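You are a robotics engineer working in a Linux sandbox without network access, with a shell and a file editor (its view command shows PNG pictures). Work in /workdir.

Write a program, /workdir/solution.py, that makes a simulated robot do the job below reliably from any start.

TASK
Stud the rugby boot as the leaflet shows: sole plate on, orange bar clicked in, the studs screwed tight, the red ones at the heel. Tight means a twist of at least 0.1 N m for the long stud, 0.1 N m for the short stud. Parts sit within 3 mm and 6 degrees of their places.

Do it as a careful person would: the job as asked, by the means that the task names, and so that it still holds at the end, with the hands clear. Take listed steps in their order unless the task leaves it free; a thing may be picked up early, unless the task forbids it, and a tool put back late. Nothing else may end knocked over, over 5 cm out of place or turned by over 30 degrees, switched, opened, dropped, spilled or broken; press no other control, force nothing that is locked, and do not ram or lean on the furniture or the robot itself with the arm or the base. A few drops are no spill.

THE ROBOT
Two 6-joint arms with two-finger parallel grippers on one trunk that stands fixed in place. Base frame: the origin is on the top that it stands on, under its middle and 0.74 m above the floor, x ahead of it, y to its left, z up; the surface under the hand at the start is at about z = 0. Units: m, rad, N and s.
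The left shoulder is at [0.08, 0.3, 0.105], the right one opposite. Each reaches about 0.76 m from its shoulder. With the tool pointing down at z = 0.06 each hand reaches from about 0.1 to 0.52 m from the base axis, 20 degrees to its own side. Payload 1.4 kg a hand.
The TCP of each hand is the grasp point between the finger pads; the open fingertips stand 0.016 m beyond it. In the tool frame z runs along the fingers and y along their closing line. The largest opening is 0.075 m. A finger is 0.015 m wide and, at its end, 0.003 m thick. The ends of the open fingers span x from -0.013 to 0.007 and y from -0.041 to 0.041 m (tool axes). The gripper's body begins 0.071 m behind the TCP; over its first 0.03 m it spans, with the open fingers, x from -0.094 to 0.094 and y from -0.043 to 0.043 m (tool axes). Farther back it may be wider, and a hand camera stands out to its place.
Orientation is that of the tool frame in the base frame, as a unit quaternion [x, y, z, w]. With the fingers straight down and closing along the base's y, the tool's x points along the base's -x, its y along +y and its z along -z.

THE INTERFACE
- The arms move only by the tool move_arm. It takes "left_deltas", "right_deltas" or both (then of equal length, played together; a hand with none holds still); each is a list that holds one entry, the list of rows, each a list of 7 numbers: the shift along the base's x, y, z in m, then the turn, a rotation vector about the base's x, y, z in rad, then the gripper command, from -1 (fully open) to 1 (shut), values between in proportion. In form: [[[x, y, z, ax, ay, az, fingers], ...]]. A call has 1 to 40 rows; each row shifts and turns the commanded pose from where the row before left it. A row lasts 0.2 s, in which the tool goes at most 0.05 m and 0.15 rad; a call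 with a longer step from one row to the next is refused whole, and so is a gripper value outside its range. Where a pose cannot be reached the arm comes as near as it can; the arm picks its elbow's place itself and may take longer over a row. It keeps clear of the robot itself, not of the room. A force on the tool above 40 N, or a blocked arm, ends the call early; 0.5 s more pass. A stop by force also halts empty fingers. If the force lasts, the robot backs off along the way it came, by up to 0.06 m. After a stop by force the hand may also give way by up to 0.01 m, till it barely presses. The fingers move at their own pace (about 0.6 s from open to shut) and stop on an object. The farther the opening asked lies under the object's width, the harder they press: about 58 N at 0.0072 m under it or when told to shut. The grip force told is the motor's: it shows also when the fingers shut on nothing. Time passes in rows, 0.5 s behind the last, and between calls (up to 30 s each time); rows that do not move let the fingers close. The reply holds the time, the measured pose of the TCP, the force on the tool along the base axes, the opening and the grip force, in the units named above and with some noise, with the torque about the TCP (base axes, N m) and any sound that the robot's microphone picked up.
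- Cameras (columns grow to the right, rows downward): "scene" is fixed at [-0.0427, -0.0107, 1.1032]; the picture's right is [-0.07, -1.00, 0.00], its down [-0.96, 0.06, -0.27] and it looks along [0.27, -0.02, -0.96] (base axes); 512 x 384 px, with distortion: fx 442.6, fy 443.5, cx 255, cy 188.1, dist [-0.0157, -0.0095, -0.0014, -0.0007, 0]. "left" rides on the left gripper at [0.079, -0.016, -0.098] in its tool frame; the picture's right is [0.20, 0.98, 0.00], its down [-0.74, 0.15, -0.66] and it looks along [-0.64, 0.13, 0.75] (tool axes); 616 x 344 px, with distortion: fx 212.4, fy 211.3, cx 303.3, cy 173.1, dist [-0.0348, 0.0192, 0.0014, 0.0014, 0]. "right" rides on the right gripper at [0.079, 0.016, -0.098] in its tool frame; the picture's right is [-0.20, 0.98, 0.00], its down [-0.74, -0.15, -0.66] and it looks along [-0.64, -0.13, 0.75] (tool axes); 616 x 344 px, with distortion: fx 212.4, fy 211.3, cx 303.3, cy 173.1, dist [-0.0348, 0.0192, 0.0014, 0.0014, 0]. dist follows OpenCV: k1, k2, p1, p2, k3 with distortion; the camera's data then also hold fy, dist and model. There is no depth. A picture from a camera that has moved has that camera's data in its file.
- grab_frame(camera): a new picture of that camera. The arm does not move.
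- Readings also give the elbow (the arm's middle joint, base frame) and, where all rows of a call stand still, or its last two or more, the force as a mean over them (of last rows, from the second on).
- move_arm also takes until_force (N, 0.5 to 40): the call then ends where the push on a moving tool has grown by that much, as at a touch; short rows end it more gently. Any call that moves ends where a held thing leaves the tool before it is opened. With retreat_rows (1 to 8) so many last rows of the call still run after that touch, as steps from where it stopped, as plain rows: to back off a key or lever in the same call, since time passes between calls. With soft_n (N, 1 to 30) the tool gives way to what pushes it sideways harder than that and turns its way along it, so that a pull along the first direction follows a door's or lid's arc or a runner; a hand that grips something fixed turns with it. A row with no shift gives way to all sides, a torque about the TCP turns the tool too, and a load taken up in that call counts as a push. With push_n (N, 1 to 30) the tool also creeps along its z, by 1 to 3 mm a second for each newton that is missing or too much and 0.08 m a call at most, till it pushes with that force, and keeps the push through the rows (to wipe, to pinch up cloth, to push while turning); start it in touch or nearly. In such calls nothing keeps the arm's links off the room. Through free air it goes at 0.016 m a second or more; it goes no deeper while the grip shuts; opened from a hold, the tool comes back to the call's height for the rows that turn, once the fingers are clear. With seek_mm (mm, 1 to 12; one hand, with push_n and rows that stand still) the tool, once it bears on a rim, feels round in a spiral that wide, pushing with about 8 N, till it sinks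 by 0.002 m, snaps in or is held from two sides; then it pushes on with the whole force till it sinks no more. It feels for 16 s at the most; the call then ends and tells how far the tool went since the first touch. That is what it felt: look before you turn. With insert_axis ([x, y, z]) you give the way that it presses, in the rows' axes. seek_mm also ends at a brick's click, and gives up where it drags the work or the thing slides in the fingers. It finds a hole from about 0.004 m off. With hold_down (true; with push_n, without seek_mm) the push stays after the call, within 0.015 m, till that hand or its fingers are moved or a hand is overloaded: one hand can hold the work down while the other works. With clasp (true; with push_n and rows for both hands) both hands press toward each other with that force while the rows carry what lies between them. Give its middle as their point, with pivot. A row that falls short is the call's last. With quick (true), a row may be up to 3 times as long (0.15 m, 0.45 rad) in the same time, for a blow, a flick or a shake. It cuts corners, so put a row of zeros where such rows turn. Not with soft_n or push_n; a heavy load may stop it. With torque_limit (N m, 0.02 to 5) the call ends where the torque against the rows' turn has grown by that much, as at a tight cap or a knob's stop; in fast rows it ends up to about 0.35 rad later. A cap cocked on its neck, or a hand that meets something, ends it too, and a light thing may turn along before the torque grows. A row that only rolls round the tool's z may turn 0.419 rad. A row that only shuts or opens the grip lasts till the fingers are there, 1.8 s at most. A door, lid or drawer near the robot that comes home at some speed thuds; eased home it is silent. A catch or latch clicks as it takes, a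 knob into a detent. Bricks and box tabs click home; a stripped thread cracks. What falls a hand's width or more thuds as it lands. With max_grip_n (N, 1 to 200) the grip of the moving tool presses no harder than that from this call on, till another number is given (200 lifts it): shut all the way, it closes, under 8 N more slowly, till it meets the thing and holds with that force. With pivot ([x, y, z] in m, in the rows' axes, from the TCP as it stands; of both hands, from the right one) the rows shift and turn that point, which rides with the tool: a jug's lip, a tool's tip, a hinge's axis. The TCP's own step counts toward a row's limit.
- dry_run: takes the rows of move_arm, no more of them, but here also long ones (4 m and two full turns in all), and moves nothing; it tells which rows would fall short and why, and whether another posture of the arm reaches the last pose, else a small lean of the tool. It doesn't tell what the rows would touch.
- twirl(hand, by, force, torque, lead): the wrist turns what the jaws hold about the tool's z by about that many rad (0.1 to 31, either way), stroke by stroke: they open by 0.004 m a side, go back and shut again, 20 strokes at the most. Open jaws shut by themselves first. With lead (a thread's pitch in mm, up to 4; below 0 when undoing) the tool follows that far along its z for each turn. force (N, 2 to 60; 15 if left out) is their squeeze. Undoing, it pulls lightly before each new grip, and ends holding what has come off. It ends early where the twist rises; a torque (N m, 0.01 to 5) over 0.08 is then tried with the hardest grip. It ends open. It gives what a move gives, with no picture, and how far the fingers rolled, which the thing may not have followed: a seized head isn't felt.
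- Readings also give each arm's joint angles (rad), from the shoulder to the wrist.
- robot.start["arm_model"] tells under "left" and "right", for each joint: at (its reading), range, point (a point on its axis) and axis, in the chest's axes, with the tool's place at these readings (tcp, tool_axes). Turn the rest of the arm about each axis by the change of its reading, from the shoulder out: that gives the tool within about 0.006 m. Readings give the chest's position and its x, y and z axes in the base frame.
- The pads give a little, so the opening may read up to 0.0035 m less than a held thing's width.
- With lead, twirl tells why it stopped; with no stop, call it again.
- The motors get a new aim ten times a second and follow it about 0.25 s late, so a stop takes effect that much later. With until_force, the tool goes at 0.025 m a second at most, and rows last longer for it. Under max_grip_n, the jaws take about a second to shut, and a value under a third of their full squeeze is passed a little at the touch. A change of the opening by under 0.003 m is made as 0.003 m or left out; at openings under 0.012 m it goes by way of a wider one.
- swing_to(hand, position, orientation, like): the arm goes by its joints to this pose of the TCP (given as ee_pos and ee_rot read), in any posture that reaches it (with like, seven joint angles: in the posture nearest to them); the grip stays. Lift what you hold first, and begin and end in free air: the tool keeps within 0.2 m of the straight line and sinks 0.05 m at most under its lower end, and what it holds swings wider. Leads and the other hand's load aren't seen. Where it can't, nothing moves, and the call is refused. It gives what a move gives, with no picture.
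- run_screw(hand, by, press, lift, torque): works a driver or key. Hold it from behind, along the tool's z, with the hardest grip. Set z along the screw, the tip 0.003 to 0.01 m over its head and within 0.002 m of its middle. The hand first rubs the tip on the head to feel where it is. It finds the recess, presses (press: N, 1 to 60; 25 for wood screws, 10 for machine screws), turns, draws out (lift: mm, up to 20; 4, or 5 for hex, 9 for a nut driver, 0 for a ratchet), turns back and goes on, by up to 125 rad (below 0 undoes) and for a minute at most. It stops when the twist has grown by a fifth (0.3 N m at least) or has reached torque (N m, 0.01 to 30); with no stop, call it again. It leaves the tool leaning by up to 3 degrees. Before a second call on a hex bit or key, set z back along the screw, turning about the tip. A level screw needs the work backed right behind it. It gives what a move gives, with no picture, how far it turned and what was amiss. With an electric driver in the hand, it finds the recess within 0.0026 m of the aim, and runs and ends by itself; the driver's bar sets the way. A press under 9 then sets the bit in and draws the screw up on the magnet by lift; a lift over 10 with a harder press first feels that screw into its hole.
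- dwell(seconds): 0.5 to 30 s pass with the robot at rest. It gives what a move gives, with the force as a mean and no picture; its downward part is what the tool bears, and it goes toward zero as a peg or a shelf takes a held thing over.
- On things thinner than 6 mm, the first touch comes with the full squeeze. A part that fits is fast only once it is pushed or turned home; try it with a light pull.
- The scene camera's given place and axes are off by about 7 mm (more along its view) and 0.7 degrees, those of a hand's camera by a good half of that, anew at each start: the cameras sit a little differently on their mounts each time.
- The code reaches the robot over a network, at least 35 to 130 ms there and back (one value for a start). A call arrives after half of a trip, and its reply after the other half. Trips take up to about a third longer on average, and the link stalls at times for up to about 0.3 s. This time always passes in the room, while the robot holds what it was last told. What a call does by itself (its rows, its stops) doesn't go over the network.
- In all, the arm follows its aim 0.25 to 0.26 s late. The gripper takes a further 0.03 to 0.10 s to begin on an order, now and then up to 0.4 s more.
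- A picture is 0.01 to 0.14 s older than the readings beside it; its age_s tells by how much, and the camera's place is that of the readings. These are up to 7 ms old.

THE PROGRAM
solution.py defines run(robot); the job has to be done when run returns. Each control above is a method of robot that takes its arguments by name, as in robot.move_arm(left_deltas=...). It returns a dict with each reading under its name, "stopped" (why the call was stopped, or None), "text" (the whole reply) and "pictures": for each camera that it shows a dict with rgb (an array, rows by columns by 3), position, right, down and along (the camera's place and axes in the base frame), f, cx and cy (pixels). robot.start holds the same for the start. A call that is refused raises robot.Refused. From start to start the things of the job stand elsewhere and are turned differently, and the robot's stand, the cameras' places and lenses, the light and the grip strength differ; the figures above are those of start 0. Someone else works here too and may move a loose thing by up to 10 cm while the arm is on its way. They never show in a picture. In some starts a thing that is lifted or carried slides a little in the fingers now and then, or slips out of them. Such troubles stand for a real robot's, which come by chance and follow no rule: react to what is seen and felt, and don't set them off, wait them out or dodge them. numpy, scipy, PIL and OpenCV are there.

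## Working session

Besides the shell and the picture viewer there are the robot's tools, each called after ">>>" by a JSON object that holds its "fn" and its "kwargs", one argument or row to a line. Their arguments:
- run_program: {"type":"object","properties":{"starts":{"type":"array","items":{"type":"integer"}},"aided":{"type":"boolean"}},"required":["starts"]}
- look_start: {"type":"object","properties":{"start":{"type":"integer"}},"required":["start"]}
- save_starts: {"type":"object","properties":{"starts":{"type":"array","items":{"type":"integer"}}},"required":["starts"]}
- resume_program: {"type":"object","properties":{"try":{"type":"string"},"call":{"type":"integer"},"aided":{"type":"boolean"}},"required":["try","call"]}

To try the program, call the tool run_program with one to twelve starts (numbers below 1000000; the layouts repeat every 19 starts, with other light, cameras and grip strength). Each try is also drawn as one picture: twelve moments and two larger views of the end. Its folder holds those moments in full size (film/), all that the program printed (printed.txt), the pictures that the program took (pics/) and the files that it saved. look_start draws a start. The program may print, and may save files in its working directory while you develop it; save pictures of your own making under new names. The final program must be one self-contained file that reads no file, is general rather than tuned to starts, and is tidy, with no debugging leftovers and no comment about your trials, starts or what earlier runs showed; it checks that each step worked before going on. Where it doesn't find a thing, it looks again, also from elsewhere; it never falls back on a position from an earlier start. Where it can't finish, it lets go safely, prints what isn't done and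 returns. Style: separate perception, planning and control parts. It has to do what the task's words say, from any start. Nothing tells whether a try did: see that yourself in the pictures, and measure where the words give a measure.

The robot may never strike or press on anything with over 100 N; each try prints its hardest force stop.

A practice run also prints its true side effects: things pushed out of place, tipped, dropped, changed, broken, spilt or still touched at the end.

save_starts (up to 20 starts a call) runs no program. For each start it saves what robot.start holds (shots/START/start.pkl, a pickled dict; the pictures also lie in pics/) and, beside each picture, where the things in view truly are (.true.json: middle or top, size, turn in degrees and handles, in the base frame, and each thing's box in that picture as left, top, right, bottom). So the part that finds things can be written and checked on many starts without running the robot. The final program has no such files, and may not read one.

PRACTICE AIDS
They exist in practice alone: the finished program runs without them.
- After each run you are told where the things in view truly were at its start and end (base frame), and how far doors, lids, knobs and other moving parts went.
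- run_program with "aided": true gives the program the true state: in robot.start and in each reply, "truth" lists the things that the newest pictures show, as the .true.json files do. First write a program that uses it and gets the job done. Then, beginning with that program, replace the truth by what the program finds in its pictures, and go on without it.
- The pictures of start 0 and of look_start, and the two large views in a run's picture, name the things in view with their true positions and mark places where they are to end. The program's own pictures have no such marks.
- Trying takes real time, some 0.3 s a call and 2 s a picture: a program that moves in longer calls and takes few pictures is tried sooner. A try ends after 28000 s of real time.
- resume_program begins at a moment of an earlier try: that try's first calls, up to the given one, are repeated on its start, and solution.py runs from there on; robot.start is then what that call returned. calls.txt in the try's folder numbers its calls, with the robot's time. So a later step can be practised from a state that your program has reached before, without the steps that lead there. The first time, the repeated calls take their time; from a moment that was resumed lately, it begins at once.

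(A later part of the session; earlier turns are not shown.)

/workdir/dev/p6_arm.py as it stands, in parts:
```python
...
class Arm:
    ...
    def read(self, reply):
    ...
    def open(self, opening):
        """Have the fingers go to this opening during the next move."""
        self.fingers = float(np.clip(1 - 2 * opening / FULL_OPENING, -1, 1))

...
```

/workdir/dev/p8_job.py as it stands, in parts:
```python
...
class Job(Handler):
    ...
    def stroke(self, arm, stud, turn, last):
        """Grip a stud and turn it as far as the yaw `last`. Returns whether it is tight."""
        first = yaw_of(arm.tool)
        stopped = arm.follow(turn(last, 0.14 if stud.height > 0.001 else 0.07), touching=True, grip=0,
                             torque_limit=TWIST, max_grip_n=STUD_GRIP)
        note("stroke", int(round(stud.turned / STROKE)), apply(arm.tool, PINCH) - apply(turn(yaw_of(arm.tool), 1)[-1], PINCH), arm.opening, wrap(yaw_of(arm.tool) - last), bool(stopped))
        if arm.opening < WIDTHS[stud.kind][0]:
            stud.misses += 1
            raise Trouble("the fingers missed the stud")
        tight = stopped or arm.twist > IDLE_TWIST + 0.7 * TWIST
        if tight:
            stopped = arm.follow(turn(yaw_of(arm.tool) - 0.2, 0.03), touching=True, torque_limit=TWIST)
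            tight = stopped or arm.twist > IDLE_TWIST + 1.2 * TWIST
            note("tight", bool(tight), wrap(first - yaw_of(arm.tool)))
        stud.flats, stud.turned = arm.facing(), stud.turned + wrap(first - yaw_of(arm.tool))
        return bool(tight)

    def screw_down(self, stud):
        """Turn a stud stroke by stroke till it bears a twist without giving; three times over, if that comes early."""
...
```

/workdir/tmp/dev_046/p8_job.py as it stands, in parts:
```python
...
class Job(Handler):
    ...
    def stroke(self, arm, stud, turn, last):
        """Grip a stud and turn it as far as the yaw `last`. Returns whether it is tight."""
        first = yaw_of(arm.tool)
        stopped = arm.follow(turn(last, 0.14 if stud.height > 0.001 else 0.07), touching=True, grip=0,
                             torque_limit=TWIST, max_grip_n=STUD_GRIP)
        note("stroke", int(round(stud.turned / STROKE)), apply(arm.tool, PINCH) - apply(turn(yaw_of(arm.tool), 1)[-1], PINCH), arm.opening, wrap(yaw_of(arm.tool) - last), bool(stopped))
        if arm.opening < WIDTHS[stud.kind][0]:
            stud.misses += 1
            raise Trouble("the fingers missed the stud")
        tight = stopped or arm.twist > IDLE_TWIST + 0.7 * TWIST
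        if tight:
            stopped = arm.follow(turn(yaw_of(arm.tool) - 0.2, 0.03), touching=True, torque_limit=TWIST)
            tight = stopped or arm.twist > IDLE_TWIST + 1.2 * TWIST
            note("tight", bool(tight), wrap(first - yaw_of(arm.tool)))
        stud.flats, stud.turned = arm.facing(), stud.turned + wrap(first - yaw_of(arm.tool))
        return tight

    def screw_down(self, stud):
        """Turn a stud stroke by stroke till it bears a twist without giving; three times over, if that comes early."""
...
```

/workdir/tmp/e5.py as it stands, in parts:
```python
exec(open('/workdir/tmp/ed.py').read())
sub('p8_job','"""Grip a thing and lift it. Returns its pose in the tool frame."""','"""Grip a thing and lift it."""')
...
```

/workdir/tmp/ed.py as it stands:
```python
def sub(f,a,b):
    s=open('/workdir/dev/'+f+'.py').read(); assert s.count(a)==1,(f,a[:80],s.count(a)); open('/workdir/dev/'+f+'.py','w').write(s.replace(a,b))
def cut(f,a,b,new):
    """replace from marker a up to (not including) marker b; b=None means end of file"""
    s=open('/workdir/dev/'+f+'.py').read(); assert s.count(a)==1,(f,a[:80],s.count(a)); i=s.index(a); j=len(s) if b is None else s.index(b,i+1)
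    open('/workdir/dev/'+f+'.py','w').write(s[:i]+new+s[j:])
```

>>> {"fn": "run_program", "kwargs": {
  "starts": [193,199,200,201,203,204,205,192,197,194,190,208]
}}

```text
start 193: the program crashed; ended at 668 s after 263 calls; force stops 0; side effects: boot stud2 is still touched; picture: runs/047_start193/film.png
truly, at the start (base frame, m): sole plate middle [0.325, 0.363, 0.015], turned -4.0 degrees; long stud middle [0.41, -0.227, 0.022], turned -98.0 degrees; long stud middle [0.223, -0.198, 0.009], turned 78.0 degrees; short stud middle [0.224, -0.136, 0.009], turned -124.0 degrees; short stud middle [0.402, -0.279, 0.02], turned -98.0 degrees; short stud middle [0.394, -0.33, 0.02], turned -98.0 degrees; stud holder middle [0.375, -0.275, 0.008], turned -98.0 degrees; sole plate rest middle [0.325, 0.366, 0.006], turned -4.0 degrees; leaflet middle [0.674, 0.044, 0.133], turned -93.0 degrees
truly, at the end (base frame, m): sole plate middle [0.366, 0.05, 0.14], turned -90.0 degrees; torsion bar middle [0.369, 0.087, 0.145], turned 91.0 degrees; long stud middle [0.41, -0.227, 0.022], turned -98.0 degrees; long stud middle [0.391, 0.155, 0.15], turned 178.0 degrees; short stud middle [0.224, -0.136, 0.009], turned -124.0 degrees; short stud middle [0.402, -0.279, 0.02], turned -98.0 degrees; short stud middle [0.394, -0.33, 0.02], turned -98.0 degrees; sole plate rest middle [0.325, 0.366, 0.006], turned -4.0 degrees; leaflet middle [0.674, 0.044, 0.133], turned -93.0 degrees; stud holder middle [0.375, -0.275, 0.008], turned -98.0 degrees
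Traceback (most recent call last):
  File "solution.py", line 2383, in run
    trouble = job.attempt(step)
  File "solution.py", line 2368, in attempt
    return step()
  File "solution.py", line 2362, in fit_stud
    self.screw_down(self.screwing)
    ~~~~~~~~~~~~~~~^^^^^^^^^^^^^^^
  File "solution.py", line 2348, in screw_down
    if stalls > (0 if stud.height < 0.001 else 2):
       ^^^^^^^^^^^^^^^^^^^^^^^^^^^^^^^^^^^^^^^^^^
TypeError: '>' not supported between instances of 'str' and 'int'

start 199: the program crashed; ended at 536 s after 207 calls; force stops 0; side effects: boot stud1 is still touched; picture: runs/047_start199/film.png
truly, at the start (base frame, m): sole plate middle [0.291, 0.404, 0.015], turned -7.0 degrees; torsion bar middle [0.319, 0.226, 0.007], turned 96.0 degrees; long stud middle [0.541, -0.187, 0.009], turned -54.0 degrees; long stud middle [0.205, -0.254, 0.009], turned 99.0 degrees; short stud middle [0.227, -0.069, 0.009], turned -124.0 degrees; short stud middle [0.293, -0.23, 0.02], turned -90.0 degrees; short stud middle [0.347, -0.23, 0.02], turned -90.0 degrees; short stud middle [0.452, -0.301, 0.009], turned 2.0 degrees; stud holder middle [0.32, -0.23, 0.008], turned -90.0 degrees; sole plate rest middle [0.291, 0.407, 0.006], turned -7.0 degrees; leaflet middle [0.728, 0.129, 0.133], turned -92.0 degrees
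truly, at the end (base frame, m): sole plate middle [0.367, 0.05, 0.14], turned -90.0 degrees; torsion bar middle [0.369, 0.087, 0.145], turned 91.0 degrees; long stud middle [0.392, 0.155, 0.15], turned 174.0 degrees; long stud middle [0.205, -0.254, 0.009], turned 99.0 degrees; short stud middle [0.227, -0.069, 0.009], turned -124.0 degrees; short stud middle [0.293, -0.23, 0.02], turned -90.0 degrees; short stud middle [0.347, -0.23, 0.02], turned -90.0 degrees; short stud middle [0.452, -0.301, 0.009], turned 2.0 degrees; sole plate rest middle [0.291, 0.407, 0.006], turned -7.0 degrees; leaflet middle [0.728, 0.129, 0.133], turned -92.0 degrees; stud holder middle [0.32, -0.23, 0.008], turned -90.0 degrees
Traceback (most recent call last):
  File "solution.py", line 2383, in run
    trouble = job.attempt(step)
  File "solution.py", line 2368, in attempt
    return step()
  File "solution.py", line 2362, in fit_stud
    self.screw_down(self.screwing)
    ~~~~~~~~~~~~~~~^^^^^^^^^^^^^^^
  File "solution.py", line 2348, in screw_down
    if stalls > (0 if stud.height < 0.001 else 2):
       ^^^^^^^^^^^^^^^^^^^^^^^^^^^^^^^^^^^^^^^^^^
TypeError: '>' not supported between instances of 'str' and 'int'

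start 200: the program crashed; ended at 554 s after 214 calls; force stops 0; side effects: boot stud1 is still touched; picture: runs/047_start200/film.png
truly, at the start (base frame, m): sole plate middle [0.418, 0.365, 0.015], turned 28.0 degrees; torsion bar middle [0.189, 0.168, 0.007], turned -121.0 degrees; long stud middle [0.252, -0.069, 0.009], turned 122.0 degrees; long stud middle [0.415, -0.436, 0.009], turned 85.0 degrees; short stud middle [0.2, -0.111, 0.009], turned -66.0 degrees; short stud middle [0.156, -0.198, 0.009], turned -120.0 degrees; short stud middle [0.347, -0.28, 0.02], turned -90.0 degrees; short stud middle [0.494, -0.345, 0.009], turned 71.0 degrees; sole plate rest middle [0.417, 0.368, 0.006], turned 28.0 degrees; stud holder middle [0.32, -0.28, 0.008], turned -90.0 degrees; leaflet middle [0.651, -0.037, 0.133], turned -78.0 degrees
truly, at the end (base frame, m): sole plate middle [0.367, 0.0, 0.14], turned -90.0 degrees; torsion bar middle [0.369, 0.037, 0.145], turned -89.0 degrees; long stud middle [0.391, 0.105, 0.15], turned -139.0 degrees; long stud middle [0.415, -0.436, 0.009], turned 85.0 degrees; short stud middle [0.2, -0.111, 0.009], turned -66.0 degrees; short stud middle [0.156, -0.198, 0.009], turned -120.0 degrees; short stud middle [0.347, -0.28, 0.02], turned -90.0 degrees; short stud middle [0.494, -0.345, 0.009], turned 71.0 degrees; leaflet middle [0.651, -0.037, 0.133], turned -78.0 degrees; sole plate rest middle [0.417, 0.368, 0.006], turned 28.0 degrees; stud holder middle [0.32, -0.28, 0.008], turned -90.0 degrees
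Traceback (most recent call last):
  File "solution.py", line 2383, in run
    trouble = job.attempt(step)
  File "solution.py", line 2368, in attempt
    return step()
  File "solution.py", line 2362, in fit_stud
    self.screw_down(self.screwing)
    ~~~~~~~~~~~~~~~^^^^^^^^^^^^^^^
  File "solution.py", line 2348, in screw_down
    if stalls > (0 if stud.height < 0.001 else 2):
       ^^^^^^^^^^^^^^^^^^^^^^^^^^^^^^^^^^^^^^^^^^
TypeError: '>' not supported between instances of 'str' and 'int'

start 201: the program crashed; ended at 985 s after 355 calls; force stops 0; side effects: boot stud2 is still touched; picture: runs/047_start201/film.png
truly, at the start (base frame, m): sole plate middle [0.256, 0.443, 0.015], turned -21.0 degrees; long stud middle [0.42, -0.092, 0.009], turned 114.0 degrees; long stud middle [0.364, -0.164, 0.009], turned 84.0 degrees; short stud middle [0.233, -0.088, 0.02], turned -124.0 degrees; short stud middle [0.204, -0.131, 0.02], turned -124.0 degrees; short stud middle [0.537, -0.064, 0.009], turned -59.0 degrees; short stud middle [0.473, -0.236, 0.009], turned 115.0 degrees; sole plate rest middle [0.257, 0.446, 0.006], turned -21.0 degrees; stud holder middle [0.226, -0.146, 0.008], turned -124.0 degrees; leaflet middle [0.708, -0.008, 0.133], turned -82.0 degrees
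truly, at the end (base frame, m): sole plate middle [0.367, 0.1, 0.14], turned -90.0 degrees; torsion bar middle [0.369, 0.137, 0.145], turned -90.0 degrees; long stud middle [0.392, 0.205, 0.15], turned 171.0 degrees; long stud middle [0.349, 0.205, 0.15], turned -95.0 degrees; short stud middle [0.233, -0.088, 0.02], turned -124.0 degrees; short stud middle [0.204, -0.131, 0.02], turned -124.0 degrees; short stud middle [0.537, -0.064, 0.009], turned -59.0 degrees; short stud middle [0.473, -0.236, 0.009], turned 115.0 degrees; sole plate rest middle [0.257, 0.446, 0.006], turned -21.0 degrees; stud holder middle [0.226, -0.146, 0.008], turned -124.0 degrees; leaflet middle [0.708, -0.008, 0.133], turned -82.0 degrees
Traceback (most recent call last):
  File "solution.py", line 2383, in run
    trouble = job.attempt(step)
  File "solution.py", line 2368, in attempt
    return step()
  File "solution.py", line 2362, in fit_stud
    self.screw_down(self.screwing)
    ~~~~~~~~~~~~~~~^^^^^^^^^^^^^^^
  File "solution.py", line 2348, in screw_down
    if stalls > (0 if stud.height < 0.001 else 2):
       ^^^^^^^^^^^^^^^^^^^^^^^^^^^^^^^^^^^^^^^^^^
TypeError: '>' not supported between instances of 'str' and 'int'

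start 203: the program crashed; ended at 555 s after 218 calls; force stops 0; side effects: boot stud1 is still touched; picture: runs/047_start203/film.png
truly, at the start (base frame, m): sole plate middle [0.471, 0.344, 0.015], turned 13.0 degrees; torsion bar middle [0.429, 0.222, 0.007], turned 162.0 degrees; long stud middle [0.421, -0.171, 0.009], turned 179.0 degrees; long stud middle [0.21, -0.265, 0.009], turned 72.0 degrees; short stud middle [0.248, -0.104, 0.009], turned -170.0 degrees; short stud middle [0.13, -0.151, 0.009], turned 109.0 degrees; short stud middle [0.409, -0.274, 0.009], turned 143.0 degrees; short stud middle [0.413, -0.381, 0.009], turned -174.0 degrees; stud holder middle [0.32, -0.28, 0.008], turned -90.0 degrees; sole plate rest middle [0.471, 0.347, 0.006], turned 13.0 degrees; leaflet middle [0.602, -0.118, 0.133], turned -77.0 degrees
truly, at the end (base frame, m): sole plate middle [0.367, 0.0, 0.14], turned -90.0 degrees; torsion bar middle [0.369, 0.037, 0.145], turned 91.0 degrees; long stud middle [0.392, 0.105, 0.15], turned 169.0 degrees; long stud middle [0.21, -0.265, 0.009], turned 72.0 degrees; short stud middle [0.248, -0.104, 0.009], turned -170.0 degrees; short stud middle [0.13, -0.151, 0.009], turned 109.0 degrees; short stud middle [0.409, -0.274, 0.009], turned 143.0 degrees; short stud middle [0.413, -0.381, 0.009], turned -174.0 degrees; sole plate rest middle [0.471, 0.347, 0.006], turned 13.0 degrees; leaflet middle [0.602, -0.118, 0.133], turned -77.0 degrees; stud holder middle [0.32, -0.28, 0.008], turned -90.0 degrees
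Traceback (most recent call last):
  File "solution.py", line 2383, in run
    trouble = job.attempt(step)
  File "solution.py", line 2368, in attempt
    return step()
  File "solution.py", line 2362, in fit_stud
    self.screw_down(self.screwing)
    ~~~~~~~~~~~~~~~^^^^^^^^^^^^^^^
  File "solution.py", line 2348, in screw_down
    if stalls > (0 if stud.height < 0.001 else 2):
       ^^^^^^^^^^^^^^^^^^^^^^^^^^^^^^^^^^^^^^^^^^
TypeError: '>' not supported between instances of 'str' and 'int'

start 204: the program ran to its end; ended at 647 s after 268 calls; force stops 0; side effects: none; picture: runs/047_start204/film.png
truly, at the start (base frame, m): sole plate middle [0.408, 0.268, 0.015], turned 23.0 degrees; torsion bar middle [0.15, 0.08, 0.007], turned -60.0 degrees; long stud middle [0.463, -0.284, 0.009], turned -174.0 degrees; long stud middle [0.289, -0.428, 0.022], turned -81.0 degrees; short stud middle [0.238, -0.238, 0.009], turned -180.0 degrees; short stud middle [0.281, -0.376, 0.02], turned -81.0 degrees; short stud middle [0.399, -0.355, 0.009], turned 7.0 degrees; short stud middle [0.506, -0.363, 0.009], turned -31.0 degrees; sole plate rest middle [0.407, 0.271, 0.006], turned 23.0 degrees; stud holder middle [0.307, -0.373, 0.008], turned -81.0 degrees; leaflet middle [0.666, -0.163, 0.133], turned -88.0 degrees
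truly, at the end (base frame, m): sole plate middle [0.369, -0.095, 0.145], turned -93.0 degrees; torsion bar middle [0.15, 0.08, 0.007], turned -60.0 degrees; long stud middle [0.463, -0.284, 0.009], turned -174.0 degrees; long stud middle [0.289, -0.428, 0.022], turned -81.0 degrees; short stud middle [0.238, -0.238, 0.009], turned -180.0 degrees; short stud middle [0.281, -0.376, 0.02], turned -81.0 degrees; short stud middle [0.399, -0.355, 0.009], turned 7.0 degrees; short stud middle [0.506, -0.363, 0.009], turned -31.0 degrees; stud holder middle [0.307, -0.373, 0.008], turned -81.0 degrees; sole plate rest middle [0.407, 0.271, 0.006], turned 23.0 degrees
Stopped: no sole plate is in sight. Not done: put the sole plate on; click the orange bar in; screw a red stud tight in hole 1; screw a red stud tight in hole 2; screw a grey stud tight in hole 3; screw a grey stud tight in hole 4; screw a grey stud tight in hole 5; screw a grey stud tight in hole 6

start 205: the program crashed; ended at 885 s after 319 calls; force stops 0; side effects: boot stud2 is still touched; picture: runs/047_start205/film.png
truly, at the start (base frame, m): sole plate middle [0.464, 0.459, 0.015], turned -4.0 degrees; long stud middle [0.438, -0.046, 0.009], turned -55.0 degrees; long stud middle [0.186, -0.234, 0.009], turned -147.0 degrees; short stud middle [0.352, -0.077, 0.009], turned 123.0 degrees; short stud middle [0.3, -0.104, 0.009], turned 105.0 degrees; short stud middle [0.327, -0.212, 0.02], turned -74.0 degrees; short stud middle [0.341, -0.262, 0.02], turned -74.0 degrees; stud holder middle [0.301, -0.22, 0.008], turned -74.0 degrees; sole plate rest middle [0.464, 0.463, 0.006], turned -4.0 degrees; leaflet middle [0.718, 0.034, 0.133], turned -86.0 degrees
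truly, at the end (base frame, m): sole plate middle [0.366, 0.1, 0.14], turned -90.0 degrees; torsion bar middle [0.369, 0.137, 0.145], turned -90.0 degrees; long stud middle [0.391, 0.205, 0.15], turned -133.0 degrees; long stud middle [0.349, 0.205, 0.15], turned 171.0 degrees; short stud middle [0.352, -0.077, 0.009], turned 123.0 degrees; short stud middle [0.3, -0.104, 0.009], turned 105.0 degrees; short stud middle [0.327, -0.212, 0.02], turned -74.0 degrees; short stud middle [0.341, -0.262, 0.02], turned -74.0 degrees; sole plate rest middle [0.464, 0.463, 0.006], turned -4.0 degrees; stud holder middle [0.301, -0.22, 0.008], turned -74.0 degrees; leaflet middle [0.718, 0.034, 0.133], turned -86.0 degrees
Traceback (most recent call last):
  File "solution.py", line 2383, in run
    trouble = job.attempt(step)
  File "solution.py", line 2368, in attempt
    return step()
  File "solution.py", line 2362, in fit_stud
    self.screw_down(self.screwing)
    ~~~~~~~~~~~~~~~^^^^^^^^^^^^^^^
  File "solution.py", line 2348, in screw_down
    if stalls > (0 if stud.height < 0.001 else 2):
       ^^^^^^^^^^^^^^^^^^^^^^^^^^^^^^^^^^^^^^^^^^
TypeError: '>' not supported between instances of 'str' and 'int'

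start 192: the program crashed; ended at 620 s after 258 calls; force stops 0; side effects: boot stud1 is still touched; picture: runs/047_start192/film.png
truly, at the start (base frame, m): sole plate middle [0.735, -0.157, 0.015], turned -112.0 degrees; torsion bar middle [0.491, 0.121, 0.007], turned -107.0 degrees; long stud middle [0.287, -0.16, 0.009], turned 162.0 degrees; long stud middle [0.071, 0.113, 0.009], turned 52.0 degrees; short stud middle [0.265, 0.177, 0.009], turned 69.0 degrees; short stud middle [0.197, 0.115, 0.02], turned -153.0 degrees; short stud middle [0.225, -0.153, 0.009], turned -15.0 degrees; short stud middle [0.071, -0.045, 0.009], turned -123.0 degrees; leaflet middle [0.383, -0.396, 0.133], turned -179.0 degrees; stud holder middle [0.209, 0.091, 0.008], turned -153.0 degrees; sole plate rest middle [0.738, -0.158, 0.006], turned -112.0 degrees
truly, at the end (base frame, m): sole plate middle [0.4, -0.067, 0.14], turned -180.0 degrees; torsion bar middle [0.437, -0.069, 0.146], turned -1.0 degrees; long stud middle [0.505, -0.091, 0.15], turned -67.0 degrees; long stud middle [0.071, 0.113, 0.009], turned 52.0 degrees; short stud middle [0.265, 0.177, 0.009], turned 69.0 degrees; short stud middle [0.197, 0.115, 0.02], turned -153.0 degrees; short stud middle [0.225, -0.153, 0.009], turned -15.0 degrees; short stud middle [0.071, -0.045, 0.009], turned -123.0 degrees; sole plate rest middle [0.738, -0.158, 0.006], turned -112.0 degrees; leaflet middle [0.383, -0.396, 0.133], turned -179.0 degrees; stud holder middle [0.209, 0.091, 0.008], turned -153.0 degrees
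Traceback (most recent call last):
  File "solution.py", line 2383, in run
    trouble = job.attempt(step)
  File "solution.py", line 2368, in attempt
    return step()
  File "solution.py", line 2362, in fit_stud
    self.screw_down(self.screwing)
    ~~~~~~~~~~~~~~~^^^^^^^^^^^^^^^
  File "solution.py", line 2348, in screw_down
    if stalls > (0 if stud.height < 0.001 else 2):
       ^^^^^^^^^^^^^^^^^^^^^^^^^^^^^^^^^^^^^^^^^^
TypeError: '>' not supported between instances of 'str' and 'int'

start 197: the program crashed; ended at 575 s after 227 calls; force stops 0; side effects: boot stud2 is still touched; picture: runs/047_start197/film.png
truly, at the start (base frame, m): sole plate middle [0.512, 0.452, 0.015], turned -15.0 degrees; torsion bar middle [0.382, 0.372, 0.007], turned 158.0 degrees; long stud middle [0.226, 0.018, 0.022], turned -135.0 degrees; long stud middle [0.168, -0.101, 0.009], turned 126.0 degrees; short stud middle [0.221, 0.143, 0.009], turned 73.0 degrees; short stud middle [0.167, 0.106, 0.009], turned -176.0 degrees; short stud middle [0.259, -0.049, 0.009], turned -148.0 degrees; short stud middle [0.156, -0.221, 0.009], turned -43.0 degrees; sole plate rest middle [0.513, 0.456, 0.006], turned -15.0 degrees; leaflet middle [0.551, -0.039, 0.133], turned -138.0 degrees; stud holder middle [0.169, 0.0, 0.008], turned -135.0 degrees
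truly, at the end (base frame, m): sole plate middle [0.4, 0.165, 0.14], turned -135.0 degrees; torsion bar middle [0.428, 0.19, 0.145], turned -135.0 degrees; long stud middle [0.225, 0.018, 0.022], turned -135.0 degrees; long stud middle [0.493, 0.222, 0.15], turned 180.0 degrees; short stud middle [0.221, 0.143, 0.009], turned 73.0 degrees; short stud middle [0.167, 0.106, 0.009], turned -176.0 degrees; short stud middle [0.259, -0.049, 0.009], turned -148.0 degrees; short stud middle [0.156, -0.221, 0.009], turned -43.0 degrees; leaflet middle [0.551, -0.039, 0.133], turned -138.0 degrees; sole plate rest middle [0.513, 0.456, 0.006], turned -15.0 degrees; stud holder middle [0.169, 0.0, 0.008], turned -135.0 degrees
Traceback (most recent call last):
  File "solution.py", line 2383, in run
    trouble = job.attempt(step)
  File "solution.py", line 2368, in attempt
    return step()
  File "solution.py", line 2362, in fit_stud
    self.screw_down(self.screwing)
    ~~~~~~~~~~~~~~~^^^^^^^^^^^^^^^
  File "solution.py", line 2348, in screw_down
    if stalls > (0 if stud.height < 0.001 else 2):
       ^^^^^^^^^^^^^^^^^^^^^^^^^^^^^^^^^^^^^^^^^^
TypeError: '>' not supported between instances of 'str' and 'int'

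start 194: the program crashed; ended at 507 s after 192 calls; force stops 0; side effects: boot stud2 is still touched; picture: runs/047_start194/film.png
truly, at the start (base frame, m): sole plate middle [0.294, 0.353, 0.015], turned 16.0 degrees; torsion bar middle [0.201, 0.112, 0.007], turned 24.0 degrees; long stud middle [0.347, -0.228, 0.022], turned -90.0 degrees; long stud middle [0.41, -0.414, 0.009], turned 54.0 degrees; short stud middle [0.25, -0.149, 0.009], turned 37.0 degrees; short stud middle [0.456, -0.229, 0.009], turned 16.0 degrees; short stud middle [0.459, -0.348, 0.009], turned -174.0 degrees; stud holder middle [0.32, -0.28, 0.008], turned -90.0 degrees; sole plate rest middle [0.293, 0.357, 0.006], turned 16.0 degrees; leaflet middle [0.619, -0.067, 0.133], turned -82.0 degrees
truly, at the end (base frame, m): sole plate middle [0.367, 0.0, 0.14], turned -90.0 degrees; torsion bar middle [0.369, 0.037, 0.145], turned -90.0 degrees; long stud middle [0.347, -0.228, 0.022], turned -90.0 degrees; long stud middle [0.391, 0.105, 0.15], turned -112.0 degrees; short stud middle [0.25, -0.149, 0.009], turned 37.0 degrees; short stud middle [0.14, -0.212, 0.009], turned 21.0 degrees; short stud middle [0.456, -0.229, 0.009], turned 16.0 degrees; short stud middle [0.459, -0.348, 0.009], turned -174.0 degrees; leaflet middle [0.619, -0.067, 0.133], turned -82.0 degrees; sole plate rest middle [0.293, 0.357, 0.006], turned 16.0 degrees; stud holder middle [0.32, -0.28, 0.008], turned -90.0 degrees
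Traceback (most recent call last):
  File "solution.py", line 2383, in run
    trouble = job.attempt(step)
  File "solution.py", line 2368, in attempt
    return step()
  File "solution.py", line 2362, in fit_stud
    self.screw_down(self.screwing)
    ~~~~~~~~~~~~~~~^^^^^^^^^^^^^^^
  File "solution.py", line 2348, in screw_down
    if stalls > (0 if stud.height < 0.001 else 2):
       ^^^^^^^^^^^^^^^^^^^^^^^^^^^^^^^^^^^^^^^^^^
TypeError: '>' not supported between instances of 'str' and 'int'

start 190: the program crashed; ended at 531 s after 207 calls; force stops 0; side effects: boot stud1 is still touched; picture: runs/047_start190/film.png
truly, at the start (base frame, m): sole plate middle [0.509, 0.336, 0.015], turned -9.0 degrees; torsion bar middle [0.256, 0.108, 0.007], turned 61.0 degrees; long stud middle [0.43, -0.173, 0.009], turned 2.0 degrees; long stud middle [0.293, -0.332, 0.022], turned -90.0 degrees; short stud middle [0.428, -0.287, 0.009], turned 61.0 degrees; short stud middle [0.482, -0.372, 0.009], turned -43.0 degrees; stud holder middle [0.32, -0.28, 0.008], turned -90.0 degrees; sole plate rest middle [0.51, 0.34, 0.006], turned -9.0 degrees; leaflet middle [0.616, -0.069, 0.133], turned -104.0 degrees
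truly, at the end (base frame, m): sole plate middle [0.366, 0.0, 0.14], turned -90.0 degrees; torsion bar middle [0.369, 0.037, 0.145], turned 89.0 degrees; long stud middle [0.392, 0.105, 0.15], turned 179.0 degrees; long stud middle [0.293, -0.332, 0.022], turned -90.0 degrees; short stud middle [0.428, -0.287, 0.009], turned 61.0 degrees; short stud middle [0.482, -0.372, 0.009], turned -43.0 degrees; leaflet middle [0.616, -0.069, 0.133], turned -104.0 degrees; sole plate rest middle [0.51, 0.34, 0.006], turned -9.0 degrees; stud holder middle [0.32, -0.28, 0.008], turned -90.0 degrees
Traceback (most recent call last):
  File "solution.py", line 2383, in run
    trouble = job.attempt(step)
  File "solution.py", line 2368, in attempt
    return step()
  File "solution.py", line 2362, in fit_stud
    self.screw_down(self.screwing)
    ~~~~~~~~~~~~~~~^^^^^^^^^^^^^^^
  File "solution.py", line 2348, in screw_down
    if stalls > (0 if stud.height < 0.001 else 2):
       ^^^^^^^^^^^^^^^^^^^^^^^^^^^^^^^^^^^^^^^^^^
TypeError: '>' not supported between instances of 'str' and 'int'

start 208: the program crashed; ended at 584 s after 230 calls; force stops 0; side effects: boot stud1 is still touched; picture: runs/047_start208/film.png
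truly, at the start (base frame, m): sole plate middle [0.409, 0.369, 0.015], turned 5.0 degrees; torsion bar middle [0.33, 0.194, 0.007], turned -168.0 degrees; long stud middle [0.473, -0.185, 0.009], turned 47.0 degrees; long stud middle [0.339, -0.424, 0.009], turned 53.0 degrees; short stud middle [0.293, -0.228, 0.02], turned -90.0 degrees; short stud middle [0.089, -0.13, 0.009], turned -49.0 degrees; short stud middle [0.448, -0.316, 0.009], turned 58.0 degrees; short stud middle [0.44, -0.256, 0.009], turned -156.0 degrees; sole plate rest middle [0.409, 0.372, 0.006], turned 5.0 degrees; stud holder middle [0.32, -0.28, 0.008], turned -90.0 degrees; leaflet middle [0.644, -0.059, 0.133], turned -101.0 degrees
truly, at the end (base frame, m): sole plate middle [0.366, 0.0, 0.14], turned -90.0 degrees; torsion bar middle [0.369, 0.037, 0.145], turned -90.0 degrees; long stud middle [0.392, 0.105, 0.15], turned -176.0 degrees; long stud middle [0.339, -0.424, 0.009], turned 53.0 degrees; short stud middle [0.293, -0.228, 0.02], turned -90.0 degrees; short stud middle [0.448, -0.316, 0.009], turned 58.0 degrees; short stud middle [0.44, -0.256, 0.009], turned -156.0 degrees; sole plate rest middle [0.409, 0.372, 0.006], turned 5.0 degrees; leaflet middle [0.644, -0.059, 0.133], turned -101.0 degrees; stud holder middle [0.32, -0.28, 0.008], turned -90.0 degrees
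Traceback (most recent call last):
  File "solution.py", line 2383, in run
    trouble = job.attempt(step)
  File "solution.py", line 2368, in attempt
    return step()
  File "solution.py", line 2362, in fit_stud
    self.screw_down(self.screwing)
    ~~~~~~~~~~~~~~~^^^^^^^^^^^^^^^
  File "solution.py", line 2348, in screw_down
    if stalls > (0 if stud.height < 0.001 else 2):
       ^^^^^^^^^^^^^^^^^^^^^^^^^^^^^^^^^^^^^^^^^^
TypeError: '>' not supported between instances of 'str' and 'int'
```

```bash
cd /workdir && python - <<'E'
exec(open('/workdir/tmp/ed.py').read())
sub('p8_job','''        return tight

    def screw_down''','''        return bool(tight)

    def screw_down''')
E
ls runs/047_start204 runs/047_start204/pics | head -30; ls runs/047_start204/pics | wc -l; awk 'NR>=25 && NR<=110' runs/047_start204/calls.txt | cut -c1-170
```

```text
runs/047_start204:
calls.txt
film
film.png
pics
printed.txt
solution.py

runs/047_start204/pics:
000_left.json
000_left.png
000_right.json
000_right.png
000_scene.json
000_scene.png
004_scene.json
004_scene.png
006_left.json
006_left.png
009_left.json
009_left.png
011_left.json
011_left.png
014_left.json
014_left.png
018_right.json
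018_right.png
021_right.json
021_right.png
023_right.json
226
25 67.5 s grab_frame
26 71.7 s move_arm
27 77.0 s move_arm
28 77.1 s grab_frame
29 80.5 s move_arm
30 80.6 s grab_frame
31 84.5 s move_arm
32 84.6 s grab_frame
33 89.9 s move_arm
34 90.0 s grab_frame
35 91.2 s move_arm
36 96.5 s move_arm
37 96.5 s grab_frame
38 98.0 s move_arm
39 99.0 s move_arm
40 100.2 s move_arm
41 101.2 s move_arm
42 102.2 s move_arm
43 103.2 s move_arm
44 105.2 s move_arm
45 110.4 s move_arm
46 110.5 s grab_frame
47 112.7 s move_arm
48 113.7 s move_arm
49 114.7 s move_arm
50 115.7 s move_arm
51 116.7 s move_arm
52 117.7 s move_arm
53 118.7 s move_arm
54 120.7 s move_arm
55 124.0 s move_arm
56 125.0 s move_arm
57 126.8 s move_arm
58 126.9 s grab_frame
59 128.0 s move_arm
60 129.8 s move_arm
61 135.6 s move_arm
62 139.8 s move_arm
63 139.9 s grab_frame
64 141.2 s move_arm
65 143.4 s move_arm
66 143.5 s grab_frame
67 145.0 s move_arm
68 146.0 s move_arm
69 147.0 s move_arm
70 148.2 s move_arm
71 149.2 s move_arm
72 150.2 s move_arm
73 151.2 s move_arm
74 153.2 s move_arm
75 154.9 s move_arm
76 155.9 s move_arm
77 157.9 s move_arm
78 162.9 s move_arm
79 163.0 s grab_frame
80 165.8 s move_arm
81 165.9 s grab_frame
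82 170.3 s move_arm
83 170.4 s grab_frame
84 173.2 s move_arm
85 173.4 s grab_frame
86 181.0 s move_arm
87 181.1 s grab_frame
88 186.1 s move_arm
89 189.1 s move_arm
90 189.2 s grab_frame
91 193.6 s move_arm
92 193.7 s grab_frame
93 196.3 s move_arm
94 196.4 s grab_frame
95 204.0 s move_arm
96 204.1 s grab_frame
97 209.1 s move_arm
98 210.9 s grab_frame
99 214.2 s move_arm
100 214.2 s grab_frame
101 218.7 s move_arm
102 218.8 s grab_frame
103 221.4 s move_arm
104 221.5 s grab_frame
105 229.1 s move_arm
106 229.2 s grab_frame
107 234.5 s move_arm
108 237.7 s move_arm
109 237.8 s grab_frame
110 242.2 s move_arm
```

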